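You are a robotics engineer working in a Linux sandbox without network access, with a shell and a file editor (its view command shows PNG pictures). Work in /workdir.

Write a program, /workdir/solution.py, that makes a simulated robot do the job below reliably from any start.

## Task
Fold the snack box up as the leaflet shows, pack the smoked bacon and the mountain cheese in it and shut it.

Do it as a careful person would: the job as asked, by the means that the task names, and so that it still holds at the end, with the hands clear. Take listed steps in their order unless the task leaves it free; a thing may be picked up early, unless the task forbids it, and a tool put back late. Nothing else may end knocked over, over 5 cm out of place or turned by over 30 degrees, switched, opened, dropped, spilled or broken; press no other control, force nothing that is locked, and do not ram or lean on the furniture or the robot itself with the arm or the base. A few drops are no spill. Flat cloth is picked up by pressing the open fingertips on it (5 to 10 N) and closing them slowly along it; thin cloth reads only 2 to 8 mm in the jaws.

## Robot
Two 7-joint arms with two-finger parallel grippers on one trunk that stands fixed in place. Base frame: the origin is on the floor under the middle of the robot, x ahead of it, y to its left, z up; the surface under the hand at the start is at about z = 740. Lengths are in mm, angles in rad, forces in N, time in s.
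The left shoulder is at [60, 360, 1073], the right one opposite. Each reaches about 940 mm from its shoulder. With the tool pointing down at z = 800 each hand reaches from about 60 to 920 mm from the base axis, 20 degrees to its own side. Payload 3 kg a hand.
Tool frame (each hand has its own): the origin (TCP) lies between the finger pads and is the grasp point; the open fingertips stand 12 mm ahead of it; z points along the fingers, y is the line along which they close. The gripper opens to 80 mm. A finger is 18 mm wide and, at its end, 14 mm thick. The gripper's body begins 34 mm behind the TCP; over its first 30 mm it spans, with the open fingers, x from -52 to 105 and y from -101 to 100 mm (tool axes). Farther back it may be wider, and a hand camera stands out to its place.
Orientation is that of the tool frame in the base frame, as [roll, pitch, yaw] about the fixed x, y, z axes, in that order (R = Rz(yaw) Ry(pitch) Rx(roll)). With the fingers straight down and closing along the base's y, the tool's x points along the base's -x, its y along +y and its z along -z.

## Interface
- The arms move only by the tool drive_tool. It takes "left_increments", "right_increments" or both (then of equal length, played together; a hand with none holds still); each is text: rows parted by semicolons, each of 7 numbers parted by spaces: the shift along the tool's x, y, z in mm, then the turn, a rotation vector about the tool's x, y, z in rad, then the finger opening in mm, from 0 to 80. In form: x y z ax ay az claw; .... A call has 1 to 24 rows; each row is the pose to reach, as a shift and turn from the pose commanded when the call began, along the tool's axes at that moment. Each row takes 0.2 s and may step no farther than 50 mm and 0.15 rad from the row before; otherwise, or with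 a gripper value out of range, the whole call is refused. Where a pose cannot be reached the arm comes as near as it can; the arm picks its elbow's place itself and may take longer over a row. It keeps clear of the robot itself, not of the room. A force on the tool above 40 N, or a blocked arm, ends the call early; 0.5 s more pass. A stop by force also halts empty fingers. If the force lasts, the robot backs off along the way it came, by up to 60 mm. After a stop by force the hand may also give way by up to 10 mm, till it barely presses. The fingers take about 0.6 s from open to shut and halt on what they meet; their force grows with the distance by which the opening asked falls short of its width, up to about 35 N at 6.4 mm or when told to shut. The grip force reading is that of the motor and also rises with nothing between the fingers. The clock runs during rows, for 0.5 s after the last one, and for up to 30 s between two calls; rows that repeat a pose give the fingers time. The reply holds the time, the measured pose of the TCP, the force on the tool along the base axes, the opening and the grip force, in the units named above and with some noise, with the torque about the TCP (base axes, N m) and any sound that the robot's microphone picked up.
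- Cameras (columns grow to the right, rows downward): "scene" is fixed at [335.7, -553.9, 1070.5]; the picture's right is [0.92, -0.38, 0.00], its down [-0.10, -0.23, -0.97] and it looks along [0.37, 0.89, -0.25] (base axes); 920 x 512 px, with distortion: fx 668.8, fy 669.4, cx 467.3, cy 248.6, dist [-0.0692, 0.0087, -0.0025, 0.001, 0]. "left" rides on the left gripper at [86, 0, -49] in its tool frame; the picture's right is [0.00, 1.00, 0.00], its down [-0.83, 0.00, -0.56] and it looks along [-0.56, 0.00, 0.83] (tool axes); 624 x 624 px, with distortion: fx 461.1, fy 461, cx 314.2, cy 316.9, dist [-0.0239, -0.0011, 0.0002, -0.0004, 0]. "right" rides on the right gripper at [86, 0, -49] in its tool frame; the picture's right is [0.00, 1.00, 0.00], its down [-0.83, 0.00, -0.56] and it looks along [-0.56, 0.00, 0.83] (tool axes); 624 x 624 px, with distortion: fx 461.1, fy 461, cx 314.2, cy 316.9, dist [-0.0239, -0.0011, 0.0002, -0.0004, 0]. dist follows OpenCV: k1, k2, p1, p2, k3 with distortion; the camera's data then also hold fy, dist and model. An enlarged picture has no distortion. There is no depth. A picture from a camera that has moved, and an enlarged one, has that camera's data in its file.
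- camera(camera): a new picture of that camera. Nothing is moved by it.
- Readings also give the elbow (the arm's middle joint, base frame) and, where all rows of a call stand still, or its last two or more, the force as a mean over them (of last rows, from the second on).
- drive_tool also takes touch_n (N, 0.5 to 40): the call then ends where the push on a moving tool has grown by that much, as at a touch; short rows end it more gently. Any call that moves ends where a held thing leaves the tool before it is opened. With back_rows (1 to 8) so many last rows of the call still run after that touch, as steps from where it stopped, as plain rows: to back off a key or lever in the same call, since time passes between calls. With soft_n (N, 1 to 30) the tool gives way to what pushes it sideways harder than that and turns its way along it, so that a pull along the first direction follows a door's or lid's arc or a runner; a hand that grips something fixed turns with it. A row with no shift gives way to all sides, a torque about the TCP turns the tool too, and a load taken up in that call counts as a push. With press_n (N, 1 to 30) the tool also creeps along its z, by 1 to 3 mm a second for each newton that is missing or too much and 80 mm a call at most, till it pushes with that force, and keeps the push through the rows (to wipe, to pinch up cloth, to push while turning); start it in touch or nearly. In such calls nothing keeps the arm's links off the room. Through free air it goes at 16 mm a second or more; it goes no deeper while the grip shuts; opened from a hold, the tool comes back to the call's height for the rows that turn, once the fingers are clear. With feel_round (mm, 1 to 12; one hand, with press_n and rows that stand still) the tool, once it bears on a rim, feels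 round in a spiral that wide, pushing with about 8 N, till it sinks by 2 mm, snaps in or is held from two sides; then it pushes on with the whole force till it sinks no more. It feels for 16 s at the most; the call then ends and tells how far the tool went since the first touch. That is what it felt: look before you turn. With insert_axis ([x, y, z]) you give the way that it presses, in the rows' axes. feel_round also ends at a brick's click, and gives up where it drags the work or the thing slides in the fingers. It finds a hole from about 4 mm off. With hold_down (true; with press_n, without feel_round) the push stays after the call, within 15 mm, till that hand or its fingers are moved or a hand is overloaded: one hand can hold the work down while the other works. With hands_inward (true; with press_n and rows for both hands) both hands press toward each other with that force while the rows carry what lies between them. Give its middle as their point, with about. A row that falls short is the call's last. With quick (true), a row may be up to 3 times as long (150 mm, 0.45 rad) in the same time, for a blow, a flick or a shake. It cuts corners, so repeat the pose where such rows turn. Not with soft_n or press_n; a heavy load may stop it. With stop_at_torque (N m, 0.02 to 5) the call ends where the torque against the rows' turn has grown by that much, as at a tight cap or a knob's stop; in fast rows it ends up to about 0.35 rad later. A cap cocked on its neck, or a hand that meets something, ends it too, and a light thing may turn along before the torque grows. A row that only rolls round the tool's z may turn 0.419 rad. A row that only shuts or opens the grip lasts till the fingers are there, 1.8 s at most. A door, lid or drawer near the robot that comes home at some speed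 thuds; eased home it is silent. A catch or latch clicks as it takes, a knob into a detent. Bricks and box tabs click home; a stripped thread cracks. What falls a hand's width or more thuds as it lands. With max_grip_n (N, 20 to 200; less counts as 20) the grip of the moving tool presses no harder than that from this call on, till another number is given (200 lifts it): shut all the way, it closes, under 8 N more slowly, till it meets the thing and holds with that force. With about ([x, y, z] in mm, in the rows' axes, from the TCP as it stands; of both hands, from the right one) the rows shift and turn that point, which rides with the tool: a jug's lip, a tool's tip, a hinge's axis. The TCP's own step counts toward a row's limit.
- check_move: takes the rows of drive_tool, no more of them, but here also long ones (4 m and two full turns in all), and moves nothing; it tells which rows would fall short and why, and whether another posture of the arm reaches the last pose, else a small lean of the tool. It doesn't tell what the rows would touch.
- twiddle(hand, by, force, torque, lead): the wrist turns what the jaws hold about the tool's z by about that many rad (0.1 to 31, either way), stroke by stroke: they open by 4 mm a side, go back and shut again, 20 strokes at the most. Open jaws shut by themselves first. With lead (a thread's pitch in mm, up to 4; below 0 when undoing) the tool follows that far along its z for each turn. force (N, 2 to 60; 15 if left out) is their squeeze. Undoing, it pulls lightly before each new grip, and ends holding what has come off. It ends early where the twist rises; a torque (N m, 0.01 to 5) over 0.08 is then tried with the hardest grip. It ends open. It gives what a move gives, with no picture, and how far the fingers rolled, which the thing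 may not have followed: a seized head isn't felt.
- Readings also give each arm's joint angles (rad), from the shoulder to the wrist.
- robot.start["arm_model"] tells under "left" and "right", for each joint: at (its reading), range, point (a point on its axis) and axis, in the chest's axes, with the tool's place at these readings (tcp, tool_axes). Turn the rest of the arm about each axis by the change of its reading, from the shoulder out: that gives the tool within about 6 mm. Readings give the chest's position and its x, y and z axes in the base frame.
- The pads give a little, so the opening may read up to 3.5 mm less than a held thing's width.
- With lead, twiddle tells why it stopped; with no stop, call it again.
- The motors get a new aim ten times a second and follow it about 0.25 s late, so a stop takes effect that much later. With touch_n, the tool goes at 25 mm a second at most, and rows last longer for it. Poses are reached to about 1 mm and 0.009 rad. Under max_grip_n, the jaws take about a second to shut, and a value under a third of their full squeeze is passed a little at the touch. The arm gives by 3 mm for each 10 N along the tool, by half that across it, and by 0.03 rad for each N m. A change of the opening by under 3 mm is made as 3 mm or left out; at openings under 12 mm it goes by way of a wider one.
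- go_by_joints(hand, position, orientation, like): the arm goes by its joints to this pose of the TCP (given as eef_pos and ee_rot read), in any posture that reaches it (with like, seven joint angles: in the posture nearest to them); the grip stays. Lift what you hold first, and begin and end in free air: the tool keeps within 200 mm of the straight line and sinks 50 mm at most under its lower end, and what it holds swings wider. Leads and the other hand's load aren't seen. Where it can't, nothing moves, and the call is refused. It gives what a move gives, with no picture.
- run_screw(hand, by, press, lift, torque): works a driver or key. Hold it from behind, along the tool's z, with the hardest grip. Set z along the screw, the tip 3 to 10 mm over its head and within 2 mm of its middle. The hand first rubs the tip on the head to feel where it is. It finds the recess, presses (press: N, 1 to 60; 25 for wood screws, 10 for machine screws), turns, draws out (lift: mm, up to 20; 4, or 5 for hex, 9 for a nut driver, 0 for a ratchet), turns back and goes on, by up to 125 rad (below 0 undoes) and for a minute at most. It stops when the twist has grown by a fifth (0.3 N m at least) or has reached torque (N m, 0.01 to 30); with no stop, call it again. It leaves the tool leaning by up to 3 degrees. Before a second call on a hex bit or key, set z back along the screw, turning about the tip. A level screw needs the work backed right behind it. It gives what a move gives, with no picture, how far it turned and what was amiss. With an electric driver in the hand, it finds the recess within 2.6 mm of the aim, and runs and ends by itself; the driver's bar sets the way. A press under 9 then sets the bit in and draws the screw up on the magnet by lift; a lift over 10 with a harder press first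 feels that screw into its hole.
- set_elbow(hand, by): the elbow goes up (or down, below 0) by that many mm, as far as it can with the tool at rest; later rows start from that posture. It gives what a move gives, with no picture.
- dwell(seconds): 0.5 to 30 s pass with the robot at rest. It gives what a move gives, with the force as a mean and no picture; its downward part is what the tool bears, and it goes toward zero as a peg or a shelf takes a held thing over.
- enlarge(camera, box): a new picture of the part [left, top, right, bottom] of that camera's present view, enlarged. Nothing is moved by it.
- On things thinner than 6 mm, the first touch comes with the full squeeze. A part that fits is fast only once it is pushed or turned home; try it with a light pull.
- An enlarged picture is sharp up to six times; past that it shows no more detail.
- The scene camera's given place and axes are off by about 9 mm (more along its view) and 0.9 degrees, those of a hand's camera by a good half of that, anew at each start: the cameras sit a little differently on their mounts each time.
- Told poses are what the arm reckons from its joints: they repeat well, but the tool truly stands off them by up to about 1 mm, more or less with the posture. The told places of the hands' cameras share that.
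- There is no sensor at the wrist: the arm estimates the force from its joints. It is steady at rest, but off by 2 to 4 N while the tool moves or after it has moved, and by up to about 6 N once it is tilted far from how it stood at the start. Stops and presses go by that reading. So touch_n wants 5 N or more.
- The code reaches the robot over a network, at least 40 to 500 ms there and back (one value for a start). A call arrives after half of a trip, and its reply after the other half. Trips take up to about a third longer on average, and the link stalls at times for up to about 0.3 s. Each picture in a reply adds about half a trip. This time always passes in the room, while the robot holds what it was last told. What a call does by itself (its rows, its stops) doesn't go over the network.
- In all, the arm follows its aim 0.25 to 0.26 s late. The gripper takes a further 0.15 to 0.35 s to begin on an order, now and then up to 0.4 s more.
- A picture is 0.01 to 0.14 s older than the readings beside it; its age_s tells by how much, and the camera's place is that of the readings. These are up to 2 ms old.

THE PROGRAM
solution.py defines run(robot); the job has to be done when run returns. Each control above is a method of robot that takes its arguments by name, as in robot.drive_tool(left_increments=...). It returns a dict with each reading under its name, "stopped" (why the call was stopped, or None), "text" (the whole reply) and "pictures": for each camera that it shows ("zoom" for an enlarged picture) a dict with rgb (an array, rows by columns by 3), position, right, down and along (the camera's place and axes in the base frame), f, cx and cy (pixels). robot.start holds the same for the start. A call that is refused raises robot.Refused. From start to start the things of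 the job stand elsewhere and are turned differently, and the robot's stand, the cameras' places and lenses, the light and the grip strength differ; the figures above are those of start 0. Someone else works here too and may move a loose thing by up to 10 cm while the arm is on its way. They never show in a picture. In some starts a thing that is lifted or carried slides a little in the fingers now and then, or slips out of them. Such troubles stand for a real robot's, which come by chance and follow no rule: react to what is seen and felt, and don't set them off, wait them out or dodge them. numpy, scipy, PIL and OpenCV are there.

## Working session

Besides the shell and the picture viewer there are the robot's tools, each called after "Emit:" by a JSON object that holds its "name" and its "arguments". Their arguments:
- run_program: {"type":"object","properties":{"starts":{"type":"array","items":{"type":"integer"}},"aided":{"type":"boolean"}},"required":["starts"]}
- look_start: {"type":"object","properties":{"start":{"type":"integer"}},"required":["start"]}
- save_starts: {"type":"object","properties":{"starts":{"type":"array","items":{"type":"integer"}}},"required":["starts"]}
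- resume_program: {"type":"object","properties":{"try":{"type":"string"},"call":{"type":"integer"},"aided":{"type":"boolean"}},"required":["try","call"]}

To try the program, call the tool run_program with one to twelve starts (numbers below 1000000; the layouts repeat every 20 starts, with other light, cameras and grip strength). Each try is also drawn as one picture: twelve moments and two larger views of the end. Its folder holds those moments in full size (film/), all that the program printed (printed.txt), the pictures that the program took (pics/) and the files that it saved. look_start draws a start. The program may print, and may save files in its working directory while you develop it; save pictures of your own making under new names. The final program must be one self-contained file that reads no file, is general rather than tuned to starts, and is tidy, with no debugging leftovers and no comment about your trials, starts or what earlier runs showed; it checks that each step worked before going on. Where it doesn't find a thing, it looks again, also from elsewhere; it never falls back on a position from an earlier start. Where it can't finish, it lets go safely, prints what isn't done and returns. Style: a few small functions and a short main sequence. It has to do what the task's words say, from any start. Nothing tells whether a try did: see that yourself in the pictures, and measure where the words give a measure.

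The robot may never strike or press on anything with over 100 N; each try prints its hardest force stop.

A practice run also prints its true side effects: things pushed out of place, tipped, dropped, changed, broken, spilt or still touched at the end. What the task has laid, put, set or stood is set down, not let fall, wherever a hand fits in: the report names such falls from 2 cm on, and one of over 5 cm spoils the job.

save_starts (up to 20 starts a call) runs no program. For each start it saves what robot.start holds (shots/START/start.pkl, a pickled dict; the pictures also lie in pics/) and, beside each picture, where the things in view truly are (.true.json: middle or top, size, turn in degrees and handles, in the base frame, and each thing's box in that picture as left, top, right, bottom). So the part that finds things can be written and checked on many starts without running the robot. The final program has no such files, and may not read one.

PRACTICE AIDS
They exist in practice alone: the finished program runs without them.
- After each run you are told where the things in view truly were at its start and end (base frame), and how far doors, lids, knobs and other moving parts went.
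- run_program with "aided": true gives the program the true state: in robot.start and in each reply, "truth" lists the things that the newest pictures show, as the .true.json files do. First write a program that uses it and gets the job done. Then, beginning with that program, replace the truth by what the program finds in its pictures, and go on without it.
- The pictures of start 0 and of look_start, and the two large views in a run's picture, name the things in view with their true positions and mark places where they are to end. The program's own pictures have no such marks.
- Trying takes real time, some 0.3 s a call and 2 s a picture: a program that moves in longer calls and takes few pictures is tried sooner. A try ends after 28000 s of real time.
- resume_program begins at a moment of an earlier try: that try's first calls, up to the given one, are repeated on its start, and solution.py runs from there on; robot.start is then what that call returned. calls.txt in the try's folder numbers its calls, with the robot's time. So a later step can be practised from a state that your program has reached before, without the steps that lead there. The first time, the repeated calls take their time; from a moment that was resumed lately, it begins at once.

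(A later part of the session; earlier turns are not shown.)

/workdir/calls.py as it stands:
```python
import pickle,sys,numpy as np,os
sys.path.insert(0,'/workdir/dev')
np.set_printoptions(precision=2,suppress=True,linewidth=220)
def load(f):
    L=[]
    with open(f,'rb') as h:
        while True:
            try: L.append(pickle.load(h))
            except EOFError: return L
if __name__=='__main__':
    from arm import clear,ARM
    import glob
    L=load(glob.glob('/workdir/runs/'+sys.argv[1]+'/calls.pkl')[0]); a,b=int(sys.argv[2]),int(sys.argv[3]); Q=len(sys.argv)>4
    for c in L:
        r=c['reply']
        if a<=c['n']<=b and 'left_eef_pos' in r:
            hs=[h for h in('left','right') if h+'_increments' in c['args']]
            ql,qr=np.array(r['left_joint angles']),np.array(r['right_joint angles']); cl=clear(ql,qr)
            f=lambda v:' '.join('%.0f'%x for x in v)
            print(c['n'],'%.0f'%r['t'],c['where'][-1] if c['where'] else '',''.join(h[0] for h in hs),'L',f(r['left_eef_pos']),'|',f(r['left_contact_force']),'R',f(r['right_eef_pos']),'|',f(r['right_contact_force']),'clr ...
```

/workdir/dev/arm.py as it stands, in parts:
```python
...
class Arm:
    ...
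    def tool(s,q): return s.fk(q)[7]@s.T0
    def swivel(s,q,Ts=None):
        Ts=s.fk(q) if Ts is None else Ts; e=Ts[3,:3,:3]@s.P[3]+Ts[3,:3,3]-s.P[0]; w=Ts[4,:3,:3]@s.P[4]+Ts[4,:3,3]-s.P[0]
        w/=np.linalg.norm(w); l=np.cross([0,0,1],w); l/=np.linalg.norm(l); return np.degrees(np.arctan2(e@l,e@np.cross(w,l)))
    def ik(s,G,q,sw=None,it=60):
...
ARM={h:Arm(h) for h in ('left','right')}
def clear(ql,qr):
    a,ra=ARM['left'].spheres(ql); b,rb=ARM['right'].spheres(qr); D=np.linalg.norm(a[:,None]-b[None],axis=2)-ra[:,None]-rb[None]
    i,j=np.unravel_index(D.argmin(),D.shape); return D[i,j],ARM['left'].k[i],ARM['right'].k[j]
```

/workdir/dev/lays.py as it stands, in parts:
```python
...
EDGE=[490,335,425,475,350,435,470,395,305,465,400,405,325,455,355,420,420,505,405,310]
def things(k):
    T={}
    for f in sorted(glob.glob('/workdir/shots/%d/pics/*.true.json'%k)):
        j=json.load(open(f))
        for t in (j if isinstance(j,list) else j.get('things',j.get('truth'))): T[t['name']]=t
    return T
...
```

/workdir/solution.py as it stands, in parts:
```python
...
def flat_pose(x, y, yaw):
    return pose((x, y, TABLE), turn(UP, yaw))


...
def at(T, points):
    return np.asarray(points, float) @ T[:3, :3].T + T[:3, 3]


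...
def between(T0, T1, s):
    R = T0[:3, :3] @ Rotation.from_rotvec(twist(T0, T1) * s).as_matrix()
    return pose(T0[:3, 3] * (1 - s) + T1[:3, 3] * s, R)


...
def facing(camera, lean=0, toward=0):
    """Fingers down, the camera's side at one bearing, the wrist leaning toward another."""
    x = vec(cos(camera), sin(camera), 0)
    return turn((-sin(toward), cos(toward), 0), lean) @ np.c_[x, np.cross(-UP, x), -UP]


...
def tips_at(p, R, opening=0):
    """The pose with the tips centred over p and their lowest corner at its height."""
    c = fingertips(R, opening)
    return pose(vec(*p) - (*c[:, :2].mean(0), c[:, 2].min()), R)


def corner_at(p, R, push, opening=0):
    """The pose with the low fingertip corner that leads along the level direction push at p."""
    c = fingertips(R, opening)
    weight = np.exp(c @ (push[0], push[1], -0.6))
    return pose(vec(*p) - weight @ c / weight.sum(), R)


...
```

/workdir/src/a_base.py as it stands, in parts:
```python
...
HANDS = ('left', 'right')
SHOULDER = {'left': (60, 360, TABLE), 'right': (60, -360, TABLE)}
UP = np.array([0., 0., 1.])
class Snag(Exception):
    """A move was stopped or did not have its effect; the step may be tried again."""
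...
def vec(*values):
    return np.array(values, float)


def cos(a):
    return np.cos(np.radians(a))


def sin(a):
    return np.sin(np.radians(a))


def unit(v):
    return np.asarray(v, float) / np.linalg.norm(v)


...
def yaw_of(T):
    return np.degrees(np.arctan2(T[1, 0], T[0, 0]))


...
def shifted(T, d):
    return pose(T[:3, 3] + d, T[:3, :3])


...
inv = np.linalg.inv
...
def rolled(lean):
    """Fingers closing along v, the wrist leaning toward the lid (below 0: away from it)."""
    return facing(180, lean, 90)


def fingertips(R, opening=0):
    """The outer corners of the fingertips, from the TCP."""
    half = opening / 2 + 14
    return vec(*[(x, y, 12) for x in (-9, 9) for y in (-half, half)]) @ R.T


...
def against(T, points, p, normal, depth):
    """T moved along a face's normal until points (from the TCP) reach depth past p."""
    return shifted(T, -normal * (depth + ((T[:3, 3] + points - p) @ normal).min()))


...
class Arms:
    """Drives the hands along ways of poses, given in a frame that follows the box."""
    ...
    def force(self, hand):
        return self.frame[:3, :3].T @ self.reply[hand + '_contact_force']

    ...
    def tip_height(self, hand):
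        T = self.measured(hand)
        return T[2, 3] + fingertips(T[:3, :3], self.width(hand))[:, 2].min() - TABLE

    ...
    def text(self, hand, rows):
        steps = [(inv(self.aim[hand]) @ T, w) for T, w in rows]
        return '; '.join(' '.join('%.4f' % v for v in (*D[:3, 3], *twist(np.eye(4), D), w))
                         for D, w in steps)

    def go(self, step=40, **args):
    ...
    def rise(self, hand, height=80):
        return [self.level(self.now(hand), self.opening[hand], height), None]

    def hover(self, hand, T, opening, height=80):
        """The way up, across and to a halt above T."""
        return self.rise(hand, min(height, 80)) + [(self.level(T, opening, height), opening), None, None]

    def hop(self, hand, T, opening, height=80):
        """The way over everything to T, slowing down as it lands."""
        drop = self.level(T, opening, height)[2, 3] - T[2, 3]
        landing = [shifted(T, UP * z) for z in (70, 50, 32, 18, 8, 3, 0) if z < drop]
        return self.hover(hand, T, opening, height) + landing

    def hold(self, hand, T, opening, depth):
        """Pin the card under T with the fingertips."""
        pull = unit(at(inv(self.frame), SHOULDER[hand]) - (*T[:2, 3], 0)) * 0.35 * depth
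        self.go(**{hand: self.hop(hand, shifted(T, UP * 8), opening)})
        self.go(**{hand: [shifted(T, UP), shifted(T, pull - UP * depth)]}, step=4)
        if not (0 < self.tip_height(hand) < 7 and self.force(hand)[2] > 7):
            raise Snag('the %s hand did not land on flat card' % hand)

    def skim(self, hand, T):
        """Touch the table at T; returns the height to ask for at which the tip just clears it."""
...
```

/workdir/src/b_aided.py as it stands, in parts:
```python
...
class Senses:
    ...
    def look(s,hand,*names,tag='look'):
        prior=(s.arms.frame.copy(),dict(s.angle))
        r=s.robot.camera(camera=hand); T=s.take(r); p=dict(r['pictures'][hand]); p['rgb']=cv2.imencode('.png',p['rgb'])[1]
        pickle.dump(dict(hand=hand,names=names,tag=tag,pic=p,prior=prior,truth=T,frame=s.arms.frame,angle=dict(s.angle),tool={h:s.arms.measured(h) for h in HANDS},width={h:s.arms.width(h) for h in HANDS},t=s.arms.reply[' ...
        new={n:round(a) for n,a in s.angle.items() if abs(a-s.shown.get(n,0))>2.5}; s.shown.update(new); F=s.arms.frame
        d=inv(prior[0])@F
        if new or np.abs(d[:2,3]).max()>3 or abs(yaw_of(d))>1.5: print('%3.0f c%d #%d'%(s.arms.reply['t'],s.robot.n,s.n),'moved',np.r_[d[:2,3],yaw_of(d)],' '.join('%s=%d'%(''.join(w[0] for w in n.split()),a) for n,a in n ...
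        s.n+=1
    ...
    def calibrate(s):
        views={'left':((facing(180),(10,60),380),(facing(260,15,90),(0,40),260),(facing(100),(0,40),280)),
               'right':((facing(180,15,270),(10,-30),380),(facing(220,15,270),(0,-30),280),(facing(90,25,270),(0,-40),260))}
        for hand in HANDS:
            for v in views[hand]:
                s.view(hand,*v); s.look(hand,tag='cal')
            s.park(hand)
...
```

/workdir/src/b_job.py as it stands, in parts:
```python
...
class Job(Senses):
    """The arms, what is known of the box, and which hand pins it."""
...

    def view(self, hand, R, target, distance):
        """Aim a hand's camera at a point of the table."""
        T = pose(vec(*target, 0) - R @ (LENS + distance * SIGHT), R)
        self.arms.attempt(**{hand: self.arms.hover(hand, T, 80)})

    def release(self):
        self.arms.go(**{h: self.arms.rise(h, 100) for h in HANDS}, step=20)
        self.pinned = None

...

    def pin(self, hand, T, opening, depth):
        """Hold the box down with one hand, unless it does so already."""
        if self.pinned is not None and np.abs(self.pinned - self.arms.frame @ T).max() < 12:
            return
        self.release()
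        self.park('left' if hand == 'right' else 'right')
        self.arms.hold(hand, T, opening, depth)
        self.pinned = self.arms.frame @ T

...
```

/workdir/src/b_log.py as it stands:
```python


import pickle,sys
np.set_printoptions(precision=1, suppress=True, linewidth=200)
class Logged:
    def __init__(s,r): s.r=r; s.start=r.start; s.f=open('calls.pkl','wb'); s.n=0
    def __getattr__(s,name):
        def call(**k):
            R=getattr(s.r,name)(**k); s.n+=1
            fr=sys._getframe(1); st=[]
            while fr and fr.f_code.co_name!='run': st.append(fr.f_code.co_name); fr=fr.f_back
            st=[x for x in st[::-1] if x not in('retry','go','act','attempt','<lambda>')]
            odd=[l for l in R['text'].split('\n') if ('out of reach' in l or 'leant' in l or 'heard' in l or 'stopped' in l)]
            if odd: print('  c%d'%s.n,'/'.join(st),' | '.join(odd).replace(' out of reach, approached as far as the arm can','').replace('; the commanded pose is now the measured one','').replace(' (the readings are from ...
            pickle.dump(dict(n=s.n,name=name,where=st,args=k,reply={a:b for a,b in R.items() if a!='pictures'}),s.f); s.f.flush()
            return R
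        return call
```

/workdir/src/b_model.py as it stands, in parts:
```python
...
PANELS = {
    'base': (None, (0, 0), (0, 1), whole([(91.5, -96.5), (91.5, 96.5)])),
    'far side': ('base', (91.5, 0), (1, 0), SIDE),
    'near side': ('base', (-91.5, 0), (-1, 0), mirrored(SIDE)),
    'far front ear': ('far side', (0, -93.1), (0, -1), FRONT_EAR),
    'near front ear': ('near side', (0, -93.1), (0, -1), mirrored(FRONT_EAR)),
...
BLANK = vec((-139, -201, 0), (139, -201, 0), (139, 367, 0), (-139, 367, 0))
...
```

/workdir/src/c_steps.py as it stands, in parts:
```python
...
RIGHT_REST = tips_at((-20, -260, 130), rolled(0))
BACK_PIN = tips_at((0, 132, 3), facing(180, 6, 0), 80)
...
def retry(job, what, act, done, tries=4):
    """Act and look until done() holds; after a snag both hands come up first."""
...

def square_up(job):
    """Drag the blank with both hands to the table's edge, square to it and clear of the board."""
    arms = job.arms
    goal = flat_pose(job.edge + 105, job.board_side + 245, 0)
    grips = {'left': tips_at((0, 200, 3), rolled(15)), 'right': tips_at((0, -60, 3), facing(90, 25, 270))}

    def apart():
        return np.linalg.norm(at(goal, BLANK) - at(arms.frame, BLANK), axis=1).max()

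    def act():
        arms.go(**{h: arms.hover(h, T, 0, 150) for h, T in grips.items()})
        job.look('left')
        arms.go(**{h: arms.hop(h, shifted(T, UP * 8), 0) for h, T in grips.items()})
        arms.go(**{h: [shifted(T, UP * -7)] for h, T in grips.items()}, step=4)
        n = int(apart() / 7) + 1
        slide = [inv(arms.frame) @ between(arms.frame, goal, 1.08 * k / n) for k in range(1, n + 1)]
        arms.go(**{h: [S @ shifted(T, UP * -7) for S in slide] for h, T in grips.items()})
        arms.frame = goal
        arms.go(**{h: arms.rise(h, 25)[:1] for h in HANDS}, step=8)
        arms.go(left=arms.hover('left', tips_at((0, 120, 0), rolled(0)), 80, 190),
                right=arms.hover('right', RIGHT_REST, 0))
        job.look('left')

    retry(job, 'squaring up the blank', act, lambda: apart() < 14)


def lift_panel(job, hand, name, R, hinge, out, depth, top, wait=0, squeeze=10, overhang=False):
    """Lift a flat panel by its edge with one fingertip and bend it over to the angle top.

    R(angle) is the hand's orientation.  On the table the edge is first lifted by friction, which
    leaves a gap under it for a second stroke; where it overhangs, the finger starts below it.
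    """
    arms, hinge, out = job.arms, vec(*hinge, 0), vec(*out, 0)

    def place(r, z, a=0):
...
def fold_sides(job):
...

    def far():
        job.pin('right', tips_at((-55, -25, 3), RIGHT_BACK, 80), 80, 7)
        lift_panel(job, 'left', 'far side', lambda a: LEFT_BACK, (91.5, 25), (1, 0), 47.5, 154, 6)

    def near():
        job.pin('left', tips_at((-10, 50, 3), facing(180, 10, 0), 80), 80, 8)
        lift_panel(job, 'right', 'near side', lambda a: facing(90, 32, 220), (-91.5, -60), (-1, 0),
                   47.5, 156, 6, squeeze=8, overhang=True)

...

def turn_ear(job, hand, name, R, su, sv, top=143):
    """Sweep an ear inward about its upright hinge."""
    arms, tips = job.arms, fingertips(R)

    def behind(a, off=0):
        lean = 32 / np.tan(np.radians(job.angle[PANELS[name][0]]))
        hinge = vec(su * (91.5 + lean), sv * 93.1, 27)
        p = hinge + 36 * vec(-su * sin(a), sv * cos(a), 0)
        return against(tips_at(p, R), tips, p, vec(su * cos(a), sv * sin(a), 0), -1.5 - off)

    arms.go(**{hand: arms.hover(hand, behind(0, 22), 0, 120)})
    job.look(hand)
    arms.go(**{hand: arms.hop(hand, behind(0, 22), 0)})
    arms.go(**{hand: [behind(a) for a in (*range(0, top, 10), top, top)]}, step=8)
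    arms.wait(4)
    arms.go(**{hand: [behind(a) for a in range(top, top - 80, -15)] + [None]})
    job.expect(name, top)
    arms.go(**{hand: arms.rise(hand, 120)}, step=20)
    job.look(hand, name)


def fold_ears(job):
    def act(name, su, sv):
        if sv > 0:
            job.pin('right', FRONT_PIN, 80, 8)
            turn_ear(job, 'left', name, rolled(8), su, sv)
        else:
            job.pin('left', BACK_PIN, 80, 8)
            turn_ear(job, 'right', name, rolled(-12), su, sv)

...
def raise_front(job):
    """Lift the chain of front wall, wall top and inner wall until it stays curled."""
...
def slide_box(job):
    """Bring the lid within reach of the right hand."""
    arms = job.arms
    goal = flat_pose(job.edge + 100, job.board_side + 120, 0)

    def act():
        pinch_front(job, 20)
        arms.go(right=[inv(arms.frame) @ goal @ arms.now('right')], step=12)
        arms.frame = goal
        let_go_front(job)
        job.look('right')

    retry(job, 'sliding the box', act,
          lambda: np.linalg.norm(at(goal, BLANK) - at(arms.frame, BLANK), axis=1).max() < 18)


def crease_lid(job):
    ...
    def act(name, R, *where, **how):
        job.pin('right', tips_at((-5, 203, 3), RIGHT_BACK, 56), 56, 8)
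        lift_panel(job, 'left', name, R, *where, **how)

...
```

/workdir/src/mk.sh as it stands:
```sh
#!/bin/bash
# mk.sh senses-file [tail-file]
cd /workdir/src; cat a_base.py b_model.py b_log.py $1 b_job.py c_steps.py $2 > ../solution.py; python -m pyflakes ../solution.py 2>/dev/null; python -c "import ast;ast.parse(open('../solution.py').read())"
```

```bash
cd /workdir; cat dev/t6.py | head -40; cat dev/lays.py | head -30; cat src/fake.py
```

```text
from t1 import *
exec(open('/workdir/dev/lib3.py').read())
from lays import *
def place(k):
    b=things(k)['picnic board']; P=A([[sx*75,sy*95] for sx in (-1,1) for sy in (-1,1)])@rot([0,0,1],b['yaw'])[:2,:2].T+b['centre'][:2]
    return EDGE[k]+105,P[:,1].max()+245
PL={k:place(k) for k in (0,3,17,8,4,9,12,6)}
def seed(h,T):
    a=ARM[h]; d=T[:2,3]-a.P[0][:2]; s=-1 if h=='left' else 1; q=a.q0.copy(); q[0]=s*np.arctan2(d[1],d[0]); q[2]=0; q[1]=.5; q[3]=2.1; q[5]=.5; q[4]=0
    return q
def solve(h,T,sw=None):
    a=ARM[h]; best=None; sw={'left':3,'right':-15}[h] if sw is None else sw
    for d in (0,1.5,-1.5,-3):
        q=seed(h,T); q[6]=d; T0=a.tool(q)
        for s in (.33,.66,1): q,e=a.ik(between(T0,T,s),q,sw,25)
        if best is None or e<best[1]: best=q,e
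        if e<1: break
    return best
def test(name,L,R,pl=PL,sw=(None,None)):
    o=[]
    for n,b in pl.items():
        B=pose([b[0],b[1],740],np.eye(3)); ql,el=solve('left',B@L,sw[0]); qr,er=solve('right',B@R,sw[1]); c=clear(ql,qr)
        o.append('%4.0f(%d%d)'%c if el+er<2 else ' F%s%-5.0f'%('L' if el>er else 'R',el+er))
    print(name.ljust(20),' '.join(o))
if __name__=='__main__':
    print({k:np.round(v).tolist() for k,v in PL.items()})
    D0=hand([-1,0])
    test('far 0',tip(LP,[143,20,0],[-1,0]),low([-50,-20,0],RP,80))
    test('far 90',tip(LP,[90,20,36],[-1,0]),low([-50,-20,0],RP,80))
    test('far top',tip(LP,[60,20,26],[-1,0]),low([-50,-20,0],RP,80))
    R5=rot([0,-1,0],5)@RP
    test('near 0',low([-10,42,0],LV,80),tip(R5,[-143,-55,-6],[1,0]))
    test('near 90',low([-10,42,0],LV,80),tip(R5,[-90,-55,36],[1,0]))
    test('near top',low([-10,42,0],LV,80),tip(R5,[-60,-55,26],[1,0]))
    for u in (-60,60): test('fear %d'%u,low([-10,120,0],LV,80),low([u,-62,27],RD))
    for u in (-60,60): test('bear %d'%u,low([u,62,27],LD),low([0,-150,0],RP,80))
    test('fear far',low([-10,120,0],LV,80),low([125,-130,27],RD))
    for vh in (45,125):
        L=low([0,vh,0],D0,80)
        test('%d D0 0'%vh,L,tip(D0,[-49,-200,0],[0,1]))
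import json,glob,numpy as np
EDGE=[490,335,425,475,350,435,470,395,305,465,400,405,325,455,355,420,420,505,405,310]
def things(k):
    T={}
    for f in sorted(glob.glob('/workdir/shots/%d/pics/*.true.json'%k)):
        j=json.load(open(f))
        for t in (j if isinstance(j,list) else j.get('things',j.get('truth'))): T[t['name']]=t
    return T
if __name__=='__main__':
    for k in range(20):
        T=things(k); b=T.get('picnic board'); s=T.get('snack box'); l=T.get('leaflet')
        f=lambda t: '-' if t is None else '%4.0f %4.0f %4.0f'%(*t['centre'][:2],t['yaw'])
        print(k,EDGE[k],'| box',f(s),'| board',f(b),b and b['size'],'| leaf',f(l),'| bacon',f(T.get('smoked bacon')),'| cheese',f(T.get('mountain cheese')))
"""dry run of solution.py with a fake robot (catches python errors; gives the row list)"""
import sys,pickle,json,glob,numpy as np,os
from scipy.spatial.transform import Rotation as Rot
sys.path.insert(0,'/workdir'); sys.path.insert(0,'/workdir/dev'); os.chdir('/tmp')
import solution as S
from lays import things
class Fake:
    class Refused(Exception): pass
    def __init__(s,k):
        s.start=pickle.load(open(f'/workdir/shots/{k}/start.pkl','rb')); s.r=dict(s.start); s.start['truth']=list(things(k).values()); s.t=0; s.rows=[]
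        s.T={h:S.pose(s.r[h+'_eef_pos'],Rot.from_euler('xyz',s.r[h+'_ee_rot']).as_matrix()) for h in S.HANDS}; s.w={h:80 for h in S.HANDS}
    def drive_tool(s,**k):
        T0=dict(s.T); R={h:[np.array(r.split(),float) for r in k[h+'_increments'].split(';')] for h in S.HANDS if h+'_increments' in k}
        import traceback; where='/'.join(f.name for f in traceback.extract_stack()[2:-2] if f.name not in ('retry','<lambda>','act','run'))
        for i in range(len(next(iter(R.values())))):
            for h in R:
                v=R[h][i]; s.T[h]=T0[h]@S.pose(v[:3],Rot.from_rotvec(v[3:6]).as_matrix()); s.w[h]=v[6]; assert 0<=v[6]<=80,v
            s.rows.append((where,dict(s.T),dict(s.w))); s.t+=.2
        s.t+=.8; return s.rep()
    def rep(s):
        r={'t':s.t,'stopped':None,'text':'heard: click\n'}
        for h in S.HANDS:
            r[h+'_eef_pos']=s.T[h][:3,3]; r[h+'_ee_rot']=Rot.from_matrix(s.T[h][:3,:3]).as_euler('xyz'); r[h+'_grip_width']=s.w[h]; r[h+'_contact_force']=np.array([0,0,15.])
        return r
    def dwell(s,seconds): s.t+=seconds; return s.rep()
    def camera(s,camera): return {'pictures':s.start['pictures']}
def dry(k):
    f=Fake(k); S.Arms.tip_height=lambda s,h: 5 if s.now(h)[2,3]>1e9 else (1. if s.aim[h][2,3]-740<15.5 or True else 5)
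    def skim(self,hand,T): self.go(**{hand:[S.shifted(T,S.UP*5),None,T]},step=5); return .6
    S.Arms.skim=skim
    def retry(job,what,act,done,tries=4): act(); done()
    S.retry=retry
    import inspect
    S.Arms.width=lambda s,h: (50 if inspect.stack()[2].function=='retry' and 'food' in inspect.stack()[1].frame.f_locals else 9 if inspect.stack()[1].function=='pinch_front' else s.reply[h+'_grip_width'])
    S.Senses.look=lambda s,*a,**k: None
    S.Senses.note=lambda s,*a,**k: None
    old=S.Job.expect
    S.run(f); return f
if __name__=='__main__':
    f=dry(int(sys.argv[1])); print(len(f.rows),f.t)
```

```bash
cd /workdir; cat > src/off.py <<'E'
import sys; sys.path[:0]=['/workdir','/workdir/dev']
from solution import *
from arm import ARM,clear
from lays import things,EDGE
def board_side(k):
    b=things(k)['picnic board']; return at(flat_pose(*b['centre'][:2],b['yaw']),[(x,y,0) for x in (-75,75) for y in (-95,95)])[:,1].max()
def place(k,dx=105,dy=255): return flat_pose(EDGE[k]+dx,board_side(k)+dy,0)
def solve(h,T,sw=0):
    a=ARM[h]; best=None
    for d in (0,1.5,-1.5,-3):
        v=T[:2,3]-a.P[0][:2]; q=a.q0.copy(); q[:]=(np.arctan2(v[1],v[0])*(-1 if h=='left' else 1),.5,0,2.1,0,.5,d); T0=a.tool(q)
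        for s in (.33,.66,1): q,e=a.ik(between(T0,T,s),q,sw,25)
        if best is None or e<best[1]: best=q,e
        if e<1 and abs(a.swivel(q)-sw)<2: return q,e
    return best
def anysw(h,T,sws=(0,15,-15,30,-30,45)):
    for sw in sws:
        q,e=solve(h,T,sw)
        if e<1: return q,ARM[h].swivel(q)
    return None,None
def hand_spheres(T):
    H=[(0,y,zz,31) for y in np.linspace(-72,72,11) for zz in (-63,-85)]+[(-34,y,zz,19) for y in (-12,12) for zz in (-60,-80)]+[(90,0,-60,24),(65,0,-72,9),(50,0,-80,9),(40,0,-85,9),(40,0,-128,28)]+[(0,0,z,45) for z in (-130,-160,-190)]
    H=np.array(H,float); return at(T,H[:,:3]),H[:,3]
def hh(TL,TR):
    a,ra=hand_spheres(TL); b,rb=hand_spheres(TR); return (np.linalg.norm(a[:,None]-b[None],axis=2)-ra[:,None]-rb[None]).min()
E
cat > /tmp/a.py <<'E'
import sys; sys.path.insert(0,'/workdir/src')
from off import *
for k in range(20): print(k,place(k)[:2,3].round(),end='; ')
print()
K=(8,0,4,19,12,3)
def show(name,h,Ts,other):
    o=[]
    for k in K:
        F=place(k); qo,_=anysw('left' if h=='right' else 'right',F@other); r=[]
        for T in Ts:
            q,sw=anysw(h,F@T)
            if q is None or qo is None: r=None; break
            c=clear(qo,q) if h=='right' else clear(q,qo); r.append((c[0],abs(sw),q[6],c[1],c[2]))
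        o.append('     FAIL      ' if r is None else '%3.0f(%d%d) s%2.0f q%.1f'%(min(r)[0],*min(r)[3:],max(x[1] for x in r),max(x[2] for x in r)))
    print(name.ljust(14),'hh%3.0f'%min(hh(other,T) for T in Ts),' | '.join(o))
LV=tips_at((-10,50,3),facing(180,10,0),80)
for b,l,t in ((90,32,220),(90,32,240),(90,25,270),(105,32,230),(105,30,250),(105,25,285),(120,30,240),(120,30,270)):
    R=facing(b,l,t); show('%d %d %d'%(b,l,t),'right',[corner_at(p,R,(1,0)) for p in ((-145,-60,-7),(-91,-60,37),(-57,-60,13))],LV)
E
python /tmp/a.py
```

```text
0 [595. 263.]; 1 [440. 213.]; 2 [530. 156.]; 3 [580. 250.]; 4 [455. 274.]; 5 [540.  57.]; 6 [575. 107.]; 7 [500.  77.]; 8 [410. 297.]; 9 [570.  67.]; 10 [505. 225.]; 11 [510.  84.]; 12 [430.  68.]; 13 [560. 125.]; 14 [460. 159.]; 15 [525. 126.]; 16 [525. 125.]; 17 [610. 156.]; 18 [510. 219.]; 19 [415. 229.]; 
90 32 220      hh -1 -17(05) s 0 q1.1 |  -1(77) s 0 q-2.2 |  -1(77) s 0 q1.3 |  -1(77) s 0 q1.9 |  -4(56) s 0 q-1.1 |  -1(77) s 0 q1.0
90 32 240      hh 12   3(55) s 0 q1.0 |  12(77) s 0 q1.5 |  -5(55) s 0 q0.9 | -10(56) s 0 q-1.1 | -20(55) s15 q0.3 |  12(77) s 0 q1.3
90 25 270      hh  0   0(77) s 0 q1.8 |   0(77) s 0 q1.8 |   0(77) s 0 q1.7 | -12(55) s 0 q1.5 | -54(55) s 0 q0.8 |   0(77) s 0 q1.7
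105 32 230     hh  3   3(77) s 0 q1.5 |   3(77) s 1 q1.8 | -14(55) s 2 q1.8 |   3(77) s 0 q2.1 | -29(55) s15 q-0.2 |   3(77) s 0 q2.0
105 30 250     hh -2  -2(77) s 0 q1.1 |  -2(77) s 0 q1.3 |  -2(77) s 0 q1.0 | -50(55) s15 q0.5 | -18(55) s15 q0.0 |  -2(77) s 0 q1.1
105 25 285     hh-16 -16(77) s 0 q1.6 | -16(77) s 0 q1.6 | -16(77) s 0 q1.5 | -19(55) s 0 q1.3 | -51(55) s 0 q0.8 | -16(77) s 0 q1.5
120 30 240     hh -5  -5(77) s 0 q1.8 |  -5(77) s 0 q1.1 |  -5(77) s 0 q2.0 |  -5(77) s 0 q2.0 | -22(55) s15 q-0.2 |  -5(77) s 0 q0.9
120 30 270     hh-15 -15(77) s 0 q0.9 | -15(77) s 0 q1.0 | -15(77) s 0 q0.8 | -36(55) s 0 q0.6 | -22(55) s 0 q0.1 | -15(77) s 0 q0.9
```

```bash
cd /workdir
cat > src/t_chk.py <<'E'


LAYOUT=8
def run(robot):
    job=Job(robot); a=job.arms
    def chk(tag,hand,Ts):
        r=robot.check_move(**{hand+'_increments':a.text(hand,[(a.frame@T,0) for T in Ts])})
        print(tag,r['text'].replace('\n',' | ')[:330])
    for b,l,t in ((90,32,220),(90,32,240),(90,30,255),(90,25,270),(80,32,235),(105,32,230),(105,30,250)):
        R=facing(b,l,t); chk('%d %d %d'%(b,l,t),'right',[corner_at(p,R,(1,0)) for p in ((-145,-60,80),(-145,-60,-7),(-125,-60,15),(-91,-60,37),(-57,-60,13))])
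    print([k for k in robot.check_move(right_increments='0 0 0 0 0 0 0')])
E
src/mk.sh b_aided.py t_chk.py
```

```text
(no output)
```

Emit:
{"name": "resume_program", "arguments": {"try": "055_start8", "call": 56, "aided": true}}

```text
start 8: the program ran to its end; ended at 130 s after 9 calls; force stops 0; side effects: snack box is still touched; snack box back is still touched; picture: runs/056_start8/film.png
truly, at the start (base frame, mm): snack box middle [484.0, 273.0, 741.0], turned 31.0 degrees; smoked bacon middle [544.0, -63.0, 757.0], turned -103.0 degrees; snack box inside top [483.0, 274.0, 743.0], turned 31.0 degrees; mountain cheese middle [454.0, -42.0, 757.0], turned -103.0 degrees; picnic board middle [499.0, -52.0, 744.0], turned -103.0 degrees; snack box right side middle [583.0, 332.0, 741.0], turned to 0.0 degrees (shut 90.0, open 0.0); snack box back wall middle [422.0, 377.0, 741.0], turned to -0.0 degrees (shut 90.0, open 0.0); snack box right back ear middle [522.0, 435.0, 741.0], turned to 0.0 degrees (shut 90.0, open 0.0); snack box left side middle [384.0, 214.0, 741.0], turned to 0.0 degrees (shut 90.0, open 0.0); snack box left back ear middle [323.0, 318.0, 741.0], turned to 0.0 degrees (shut 90.0, open 0.0); snack box front wall middle [545.0, 169.0, 741.0], turned to -0.0 degrees (shut 90.0, open 0.0); snack box lid middle [364.0, 476.0, 741.0], turned to -0.0 degrees (shut 90.0, open 0.0); snack box right front ear middle [646.0, 226.0, 741.0], turned to -0.0 degrees (shut 90.0, open 0.0); snack box right lid wing middle [453.0, 533.0, 741.0], turned to 0.0 degrees (shut 90.0, open 0.0); snack box wall top middle [559.0, 145.0, 741.0], turned to -0.0 degrees (shut 90.0, open 0.0); leaflet middle [784.0, 251.0, 873.0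], turned -93.0 degrees
truly, at the end (base frame, mm): snack box middle [412.0, 287.0, 741.0], turned 2.0 degrees; smoked bacon middle [544.0, -63.0, 757.0], turned -103.0 degrees; mountain cheese middle [454.0, -42.0, 757.0], turned -103.0 degrees; snack box back wall middle [407.0, 408.0, 741.0], turned to 0.0 degrees (shut 90.0, open 0.0); snack box right side middle [505.0, 291.0, 766.0], turned to 85.0 degrees (shut 90.0, open 0.0); snack box left side middle [296.0, 283.0, 741.0], turned to 0.0 degrees (shut 90.0, open 0.0); snack box right back ear middle [505.0, 411.0, 765.0], turned to -10.2 degrees (shut 90.0, open 0.0); snack box left back ear middle [292.0, 403.0, 742.0], turned to 0.0 degrees (shut 90.0, open 0.0); snack box inner wall middle [419.0, 112.0, 742.0], turned to -0.0 degrees (shut 90.0, open 0.0); snack box front wall middle [417.0, 166.0, 742.0], turned to 0.0 degrees (shut 90.0, open 0.0); snack box wall top middle [418.0, 139.0, 742.0], turned to -0.0 degrees (shut 90.0, open 0.0); snack box lid middle [402.0, 523.0, 741.0], turned to -0.0 degrees (shut 90.0, open 0.0); picnic board middle [499.0, -52.0, 744.0], turned -103.0 degrees; snack box right front ear middle [515.0, 169.0, 765.0], turned to -10.2 degrees (shut 90.0, open 0.0); snack box left front ear middle [301.0, 160.0, 742.0], turned to 0.1 degrees (shut 90.0, open 0.0); snack box left lid wing middle [296.0, 522.0, 742.0], turned to 0.1 degrees (shut 90.0, open 0.0)
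truly, parts that move: snack box right side turns from 90 (shut) to 0 (open) degrees: 0 at the start, 0 to 145.1 on the way, 85 at the end; snack box back wall turns from 90 (shut) to 0 (open) degrees: -0 at the start, -0 to -0 on the way, 0 at the end; snack box right back ear turns from 90 (shut) to 0 (open) degrees: 0 at the start, -24.8 to 0 on the way, -10.2 at the end; snack box left side turns from 90 (shut) to 0 (open) degrees: 0 at the start, 0 to 0 on the way, 0 at the end; snack box left back ear turns from 90 (shut) to 0 (open) degrees: 0 at the start, 0 to 0 on the way, 0 at the end; snack box front wall turns from 90 (shut) to 0 (open) degrees: -0 at the start, -0 to -0 on the way, 0 at the end; snack box lid turns from 90 (shut) to 0 (open) degrees: -0 at the start, -0 to -0 on the way, -0 at the end; snack box right front ear turns from 90 (shut) to 0 (open) degrees: -0 at the start, -24.8 to -0 on the way, -10.2 at the end
90 32 220 right hand would fall short: row 2 (row 2: the arm would meet the robot's body; short by 16.0 mm and 0.0 rad; another posture of the arm reaches the last pose)
90 32 240 every row is in reach
90 30 255 every row is in reach
90 25 270 every row is in reach
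80 32 235 every row is in reach
105 32 230 right hand would fall short: row 2 (row 2: the arm would meet the robot's body; short by 19.0 mm and 0.0 rad; another posture of the arm reaches the last pose)
105 30 250 every row is in reach
['stopped', 'text', 'every row is in reach', 'truth', 'pictures']
```

```bash
cd /workdir; for k in 0 8; do python calls.py 055_start$k 1 45 q | awk '{printf "%s:%s:%s:%s/%s ", $1,$3,$4,$(NF-1),$NF}'; echo; done; python calls.py 055_start0 1 12 | cut -c1-150;  python calls.py 055_start8 1 12 | cut -c1-150
```

```text
1:survey:lr:-5/2 4:square_up:lr:0/61 6:square_up:lr:1/61 7:square_up:lr:1/61 8:square_up:lr:1/59 9:square_up:lr:1/58 10:square_up:lr:1/59 11:square_up:lr:-1/63 13:square_up:lr:-1/61 15:square_up:lr:-0/61 16:square_up:lr:-0/61 17:square_up:lr:0/60 18:square_up:lr:-0/61 19:square_up:lr:-1/66 21:view:l:1/66 23:view:l:-0/66 25:view:l:1/65 27:park:l:-4/65 28:view:r:-4/61 30:view:r:-4/59 32:view:r:-4/61 34:park:r:-4/64 35:release:lr:-4/64 36:park:l:-4/64 37:hold:r:-4/54 38:hold:r:-4/54 39:lift_panel:l:-5/54 41:lift_panel:l:-4/53 42:skim:l:-4/53 43:skim:l:-4/53 44:lift_panel:l:-4/53 45:lift_panel:l:-4/53 
1:survey:lr:-4/3 4:square_up:lr:6/-9 6:square_up:lr:-6/-11 7:square_up:lr:-6/-11 8:square_up:lr:-10/-8 9:square_up:lr:-10/-4 10:square_up:lr:-9/-1 11:square_up:lr:9/2 13:square_up:lr:9/3 15:square_up:lr:-12/-1 16:square_up:lr:-14/-2 17:square_up:lr:-14/-3 18:square_up:lr:-12/-1 19:square_up:lr:11/1 21:view:l:38/1 23:view:l:15/1 25:view:l:35/1 27:park:l:29/1 28:view:r:29/-0 30:view:r:29/-1 32:view:r:29/6 34:park:r:29/3 35:release:lr:29/3 36:park:l:29/3 37:hold:r:29/-8 38:hold:r:29/-9 39:lift_panel:l:24/-9 41:lift_panel:l:28/-9 42:skim:l:28/-9 43:skim:l:28/-9 44:lift_panel:l:28/-9 45:lift_panel:l:27/-9 
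1 2 survey lr L 400 250 1080 | -1 0 1 R 400 -170 1080 | 0 -0 -1 clr 206(5,5)
4 8 square_up lr L 726 428 905 | -1 0 1 R 603 183 907 | 1 1 0 clr 111(7,7)
6 12 square_up lr L 724 428 766 | 0 -0 1 R 602 190 766 | 0 1 1 clr 104(7,7)
7 13 square_up lr L 724 429 757 | -4 -0 11 R 602 190 758 | -3 -2 13 clr 105(7,7)
8 18 square_up lr L 624 455 757 | 5 -0 10 R 595 190 758 | -3 -0 14 clr 102(7,7)
9 21 square_up lr L 588 458 757 | 6 0 9 R 593 191 758 | -3 2 12 clr 102(7,7)
10 22 square_up lr L 584 457 780 | 0 0 0 R 593 190 779 | 1 -1 1 clr 102(7,7)
11 26 square_up lr L 595 374 942 | -0 -0 -1 R 575 -5 883 | -0 0 0 clr 108(5,5)
1 2 survey lr L 400 250 1080 | -1 1 3 R 400 -170 1079 | 0 1 -2 clr 207(5,5)
4 6 square_up lr L 380 448 905 | -3 0 3 R 517 217 904 | -2 2 -1 clr 105(7,7)
6 10 square_up lr L 380 448 766 | -1 1 2 R 517 217 766 | -2 1 1 clr 105(7,7)
7 11 square_up lr L 380 448 756 | -4 -3 17 R 517 217 758 | -6 -3 13 clr 105(7,7)
8 17 square_up lr L 404 489 756 | -9 -1 17 R 430 220 758 | 5 -1 10 clr 107(7,7)
9 19 square_up lr L 411 493 756 | -9 -2 16 R 407 222 758 | 5 -4 10 clr 107(7,7)
10 20 square_up lr L 412 492 780 | -0 0 2 R 401 224 779 | -0 0 -0 clr 105(7,7)
11 24 square_up lr L 410 408 942 | -1 2 1 R 390 27 882 | 1 -1 0 clr 180(7,7)
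```

```bash
cd /workdir; python - <<'E'
s=open('src/a_base.py').read()
old=s[s.index("    def hold(self"):s.index("    def skim(self")]
new='''    def hold(self, hand, T, opening):
        """Pin the card under T with the fingertips, with about 17 N."""
        # A pressing arm gives outward, so it is drawn toward its shoulder as much.
        down = unit(at(inv(self.frame), SHOULDER[hand]) - (*T[:2, 3], 0)) * 0.35 - UP
        self.go(**{hand: self.hop(hand, shifted(T, UP * 8), opening)})
        free = self.force(hand)[2]
        self.go(**{hand: [shifted(T, UP), shifted(T, down * 5)]}, step=4)
        push = self.force(hand)[2] - free
        if not (0 < self.tip_height(hand) < 7 and push > 4):
            raise Snag('the %s hand did not land on flat card' % hand)
        self.go(**{hand: [shifted(T, down * np.clip(5 * 17 / push, 4, 8.5))]})

'''
s=s.replace(old,new)
open('src/a_base.py','w').write(s)
s=open('src/b_job.py').read()
s=s.replace("def pin(self, hand, T, opening, depth)","def pin(self, hand, T, opening)").replace("hold(hand, T, opening, depth)","hold(hand, T, opening)")
s=s.replace('''    def view(self''','''    def is_at(self, goal):
        off = inv(goal) @ self.arms.frame
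        return np.abs(off[:2, 3]).max() < 12 and abs(yaw_of(off)) < 4

    def view(self''')
open('src/b_job.py','w').write(s)

s=open('src/c_steps.py').read()
s=s.replace("RIGHT_BACK, 80), 80, 7)","RIGHT_BACK, 80), 80)").replace("_PIN, 80, 8)","_PIN, 80)").replace("RIGHT_BACK, 56), 56, 8)","RIGHT_BACK, 56), 56)")
s=s.replace("tips_at((-10, 50, 3), facing(180, 10, 0), 80), 80, 8)","tips_at((-10, 54, 3), facing(180, 10, 0), 80), 80)").replace("facing(90, 32, 220)","facing(85, 32, 238)")
old=s[s.index("def square_up"):s.index("def lift_panel")]
new='''def square_up(job):
    """Drag the blank with both hands to the table's edge, square to it and clear of the board."""
    arms = job.arms
    goal = flat_pose(job.edge + 105, job.board_side + 258, 0)
    grips = {'left': ((0, 190, 3), facing(180, 15, 70)), 'right': ((0, -135, 3), facing(180, 18, 285))}

    def on_card(hand, z, frame):
        spot, R = grips[hand]
        return inv(arms.frame) @ tips_at(at(frame, spot) + UP * z, R)

    def act():
        job.release()
        arms.go(**{h: arms.hover(h, on_card(h, 0, arms.frame), 0, 150) for h in HANDS})
        job.look('left')
        arms.go(**{h: arms.hop(h, on_card(h, 8, arms.frame), 0) for h in HANDS})
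        arms.go(**{h: [on_card(h, -7, arms.frame)] for h in HANDS}, step=4)
        n = int(np.linalg.norm(at(goal, BLANK) - at(arms.frame, BLANK), axis=1).max() / 8) + 1
        frames = [between(arms.frame, goal, 1.06 * k / n) for k in range(1, n + 1)]
        arms.go(**{h: [on_card(h, -7, frame) for frame in frames] for h in HANDS})
        arms.frame = goal
        arms.go(**{h: arms.rise(h, 25)[:1] for h in HANDS}, step=8)
        arms.go(left=arms.hover('left', tips_at((0, 120, 0), rolled(0)), 80, 190),
                right=arms.hover('right', RIGHT_REST, 0))
        job.look('left')

    if not job.is_at(goal):
        retry(job, 'squaring up the blank', act, lambda: job.is_at(goal))


'''
s=s.replace(old,new)
s=s.replace("""    def far():
""","""    def far():
        square_up(job)
""").replace("""    def near():
""","""    def near():
        square_up(job)
""").replace("""    def act():
        job.pin('left', BACK_PIN, 80)
        if job.angle['front wall'] < 20:
            raise_front(job)
""","""    def act():
        flat = job.angle['front wall'] < 20
        if flat:
            square_up(job)
        job.pin('left', BACK_PIN, 80)
        if flat:
            raise_front(job)
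""")
old=s[s.index("def turn_ear"):s.index("    arms.go(**{hand: arms.hover(hand, behind(0, 22)")]
new='''def turn_ear(job, hand, name, R, su, sv, top=145):
    """Sweep an ear inward about its hinge.  The push starts low and far out, or the side would
    lean in and jam the ear on the card below."""
    arms, tips = job.arms, fingertips(R)

    def behind(a, off=0):
        lean = 32 / np.tan(np.radians(job.angle[PANELS[name][0]])) * np.interp(a, (0, 90), (0.4, 1))
        hinge = vec(su * (91.5 + lean), sv * 93.1, np.interp(a, (40, 90), (13, 27)))
        p = hinge + np.interp(a, (0, 60, 140), (55, 44, 38)) * vec(-su * sin(a), sv * cos(a), 0)
        return against(tips_at(p, R), tips, p, vec(su * cos(a), sv * sin(a), 0), -1.5 - off)

'''
s=s.replace(old,new).replace("behind(0, 22)","behind(0, 28)")
s=s.replace("""    retry(job, 'sliding the box', act,
          lambda: np.linalg.norm(at(goal, BLANK) - at(arms.frame, BLANK), axis=1).max() < 18)
""","""    if not job.is_at(goal):
        retry(job, 'sliding the box', act, lambda: job.is_at(goal))
""")
open('src/c_steps.py','w').write(s)
s=open('src/b_aided.py').read()
s=s.replace("(facing(220,15,270),(0,-30),280),(facing(90,25,270),(0,-40),260)","(facing(250,15,270),(0,-30),280),(facing(125,20,270),(0,-40),260)")
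open('src/b_aided.py','w').write(s)
E
src/mk.sh b_aided.py; (cd src; python fake.py 6 | tail -2); cat > /tmp/a.py <<'E'
import sys; sys.path.insert(0,'/workdir/src')
from off import *
for k in range(20):
    b=things(k)['snack box']; F=flat_pose(*b['centre'][:2],b['yaw']); o=[]
    TL,TR=[tips_at(at(F,p),R) for p,R in (((0,190,3),facing(180,15,70)),((0,-135,3),facing(180,18,285)))]
    print(k,[round(float(np.hypot(*(T[:2,3]-SHOULDER[h][:2])))) for h,T in zip(HANDS,(TL,TR))],[round(solve(h,T)[1]) for h,T in zip(HANDS,(TL,TR))],round(hh(TL,TR)),end='; ')
E
python /tmp/a.py
```

```text
Not done: the right hand did not land on flat card, and all that follows it.
258 70.80000000000031
0 [664, 705] [0, 0] 180; 1 [403, 693] [0, 0] 174; 2 [599, 645] [0, 0] 168; 3 [451, 880] [0, 214] 182; 4 [479, 722] [0, 0] 167; 5 [620, 690] [0, 0] 166; 6 [622, 712] [0, 0] 165; 7 [603, 550] [0, 0] 173; 8 [337, 713] [0, 0] 184; 9 [662, 735] [0, 0] 166; 10 [551, 685] [0, 0] 166; 11 [590, 595] [0, 0] 166; 12 [510, 560] [0, 0] 166; 13 [636, 620] [0, 0] 175; 14 [397, 667] [0, 0] 186; 15 [525, 654] [0, 0] 167; 16 [592, 652] [0, 0] 166; 17 [572, 750] [0, 0] 170; 18 [444, 717] [0, 0] 178; 19 [396, 641] [0, 0] 170; 
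```

```bash
cd /workdir; python - <<'E'
s=open('src/c_steps.py').read()
s=s.replace("""    grips = {'left': ((0, 190, 3), facing(180, 15, 70)), 'right': ((0, -135, 3), facing(180, 18, 285))}
""","""    too_far = np.clip(np.linalg.norm(at(arms.frame, (0, -135, 0)) - SHOULDER['right']) - 780, 0, 72)
    grips = {'left': ((0, 190, 3), facing(180, 15, 70)), 'right': ((-too_far, -135, 3), facing(180, 20, 280))}
""")
open('src/c_steps.py','w').write(s)
s=open('src/fake.py').read()
s=s.replace("    S.Arms.skim=skim\n","    S.Arms.skim=skim; S.Arms.hold=lambda s,h,T,w: s.go(**{h:s.hop(h,T,w)})\n")
open('src/fake.py','w').write(s)
E
src/mk.sh b_aided.py; (cd src; python fake.py 6 | tail -2)
```

```text
The box is folded, packed and shut.
1777 531.59999999999
```

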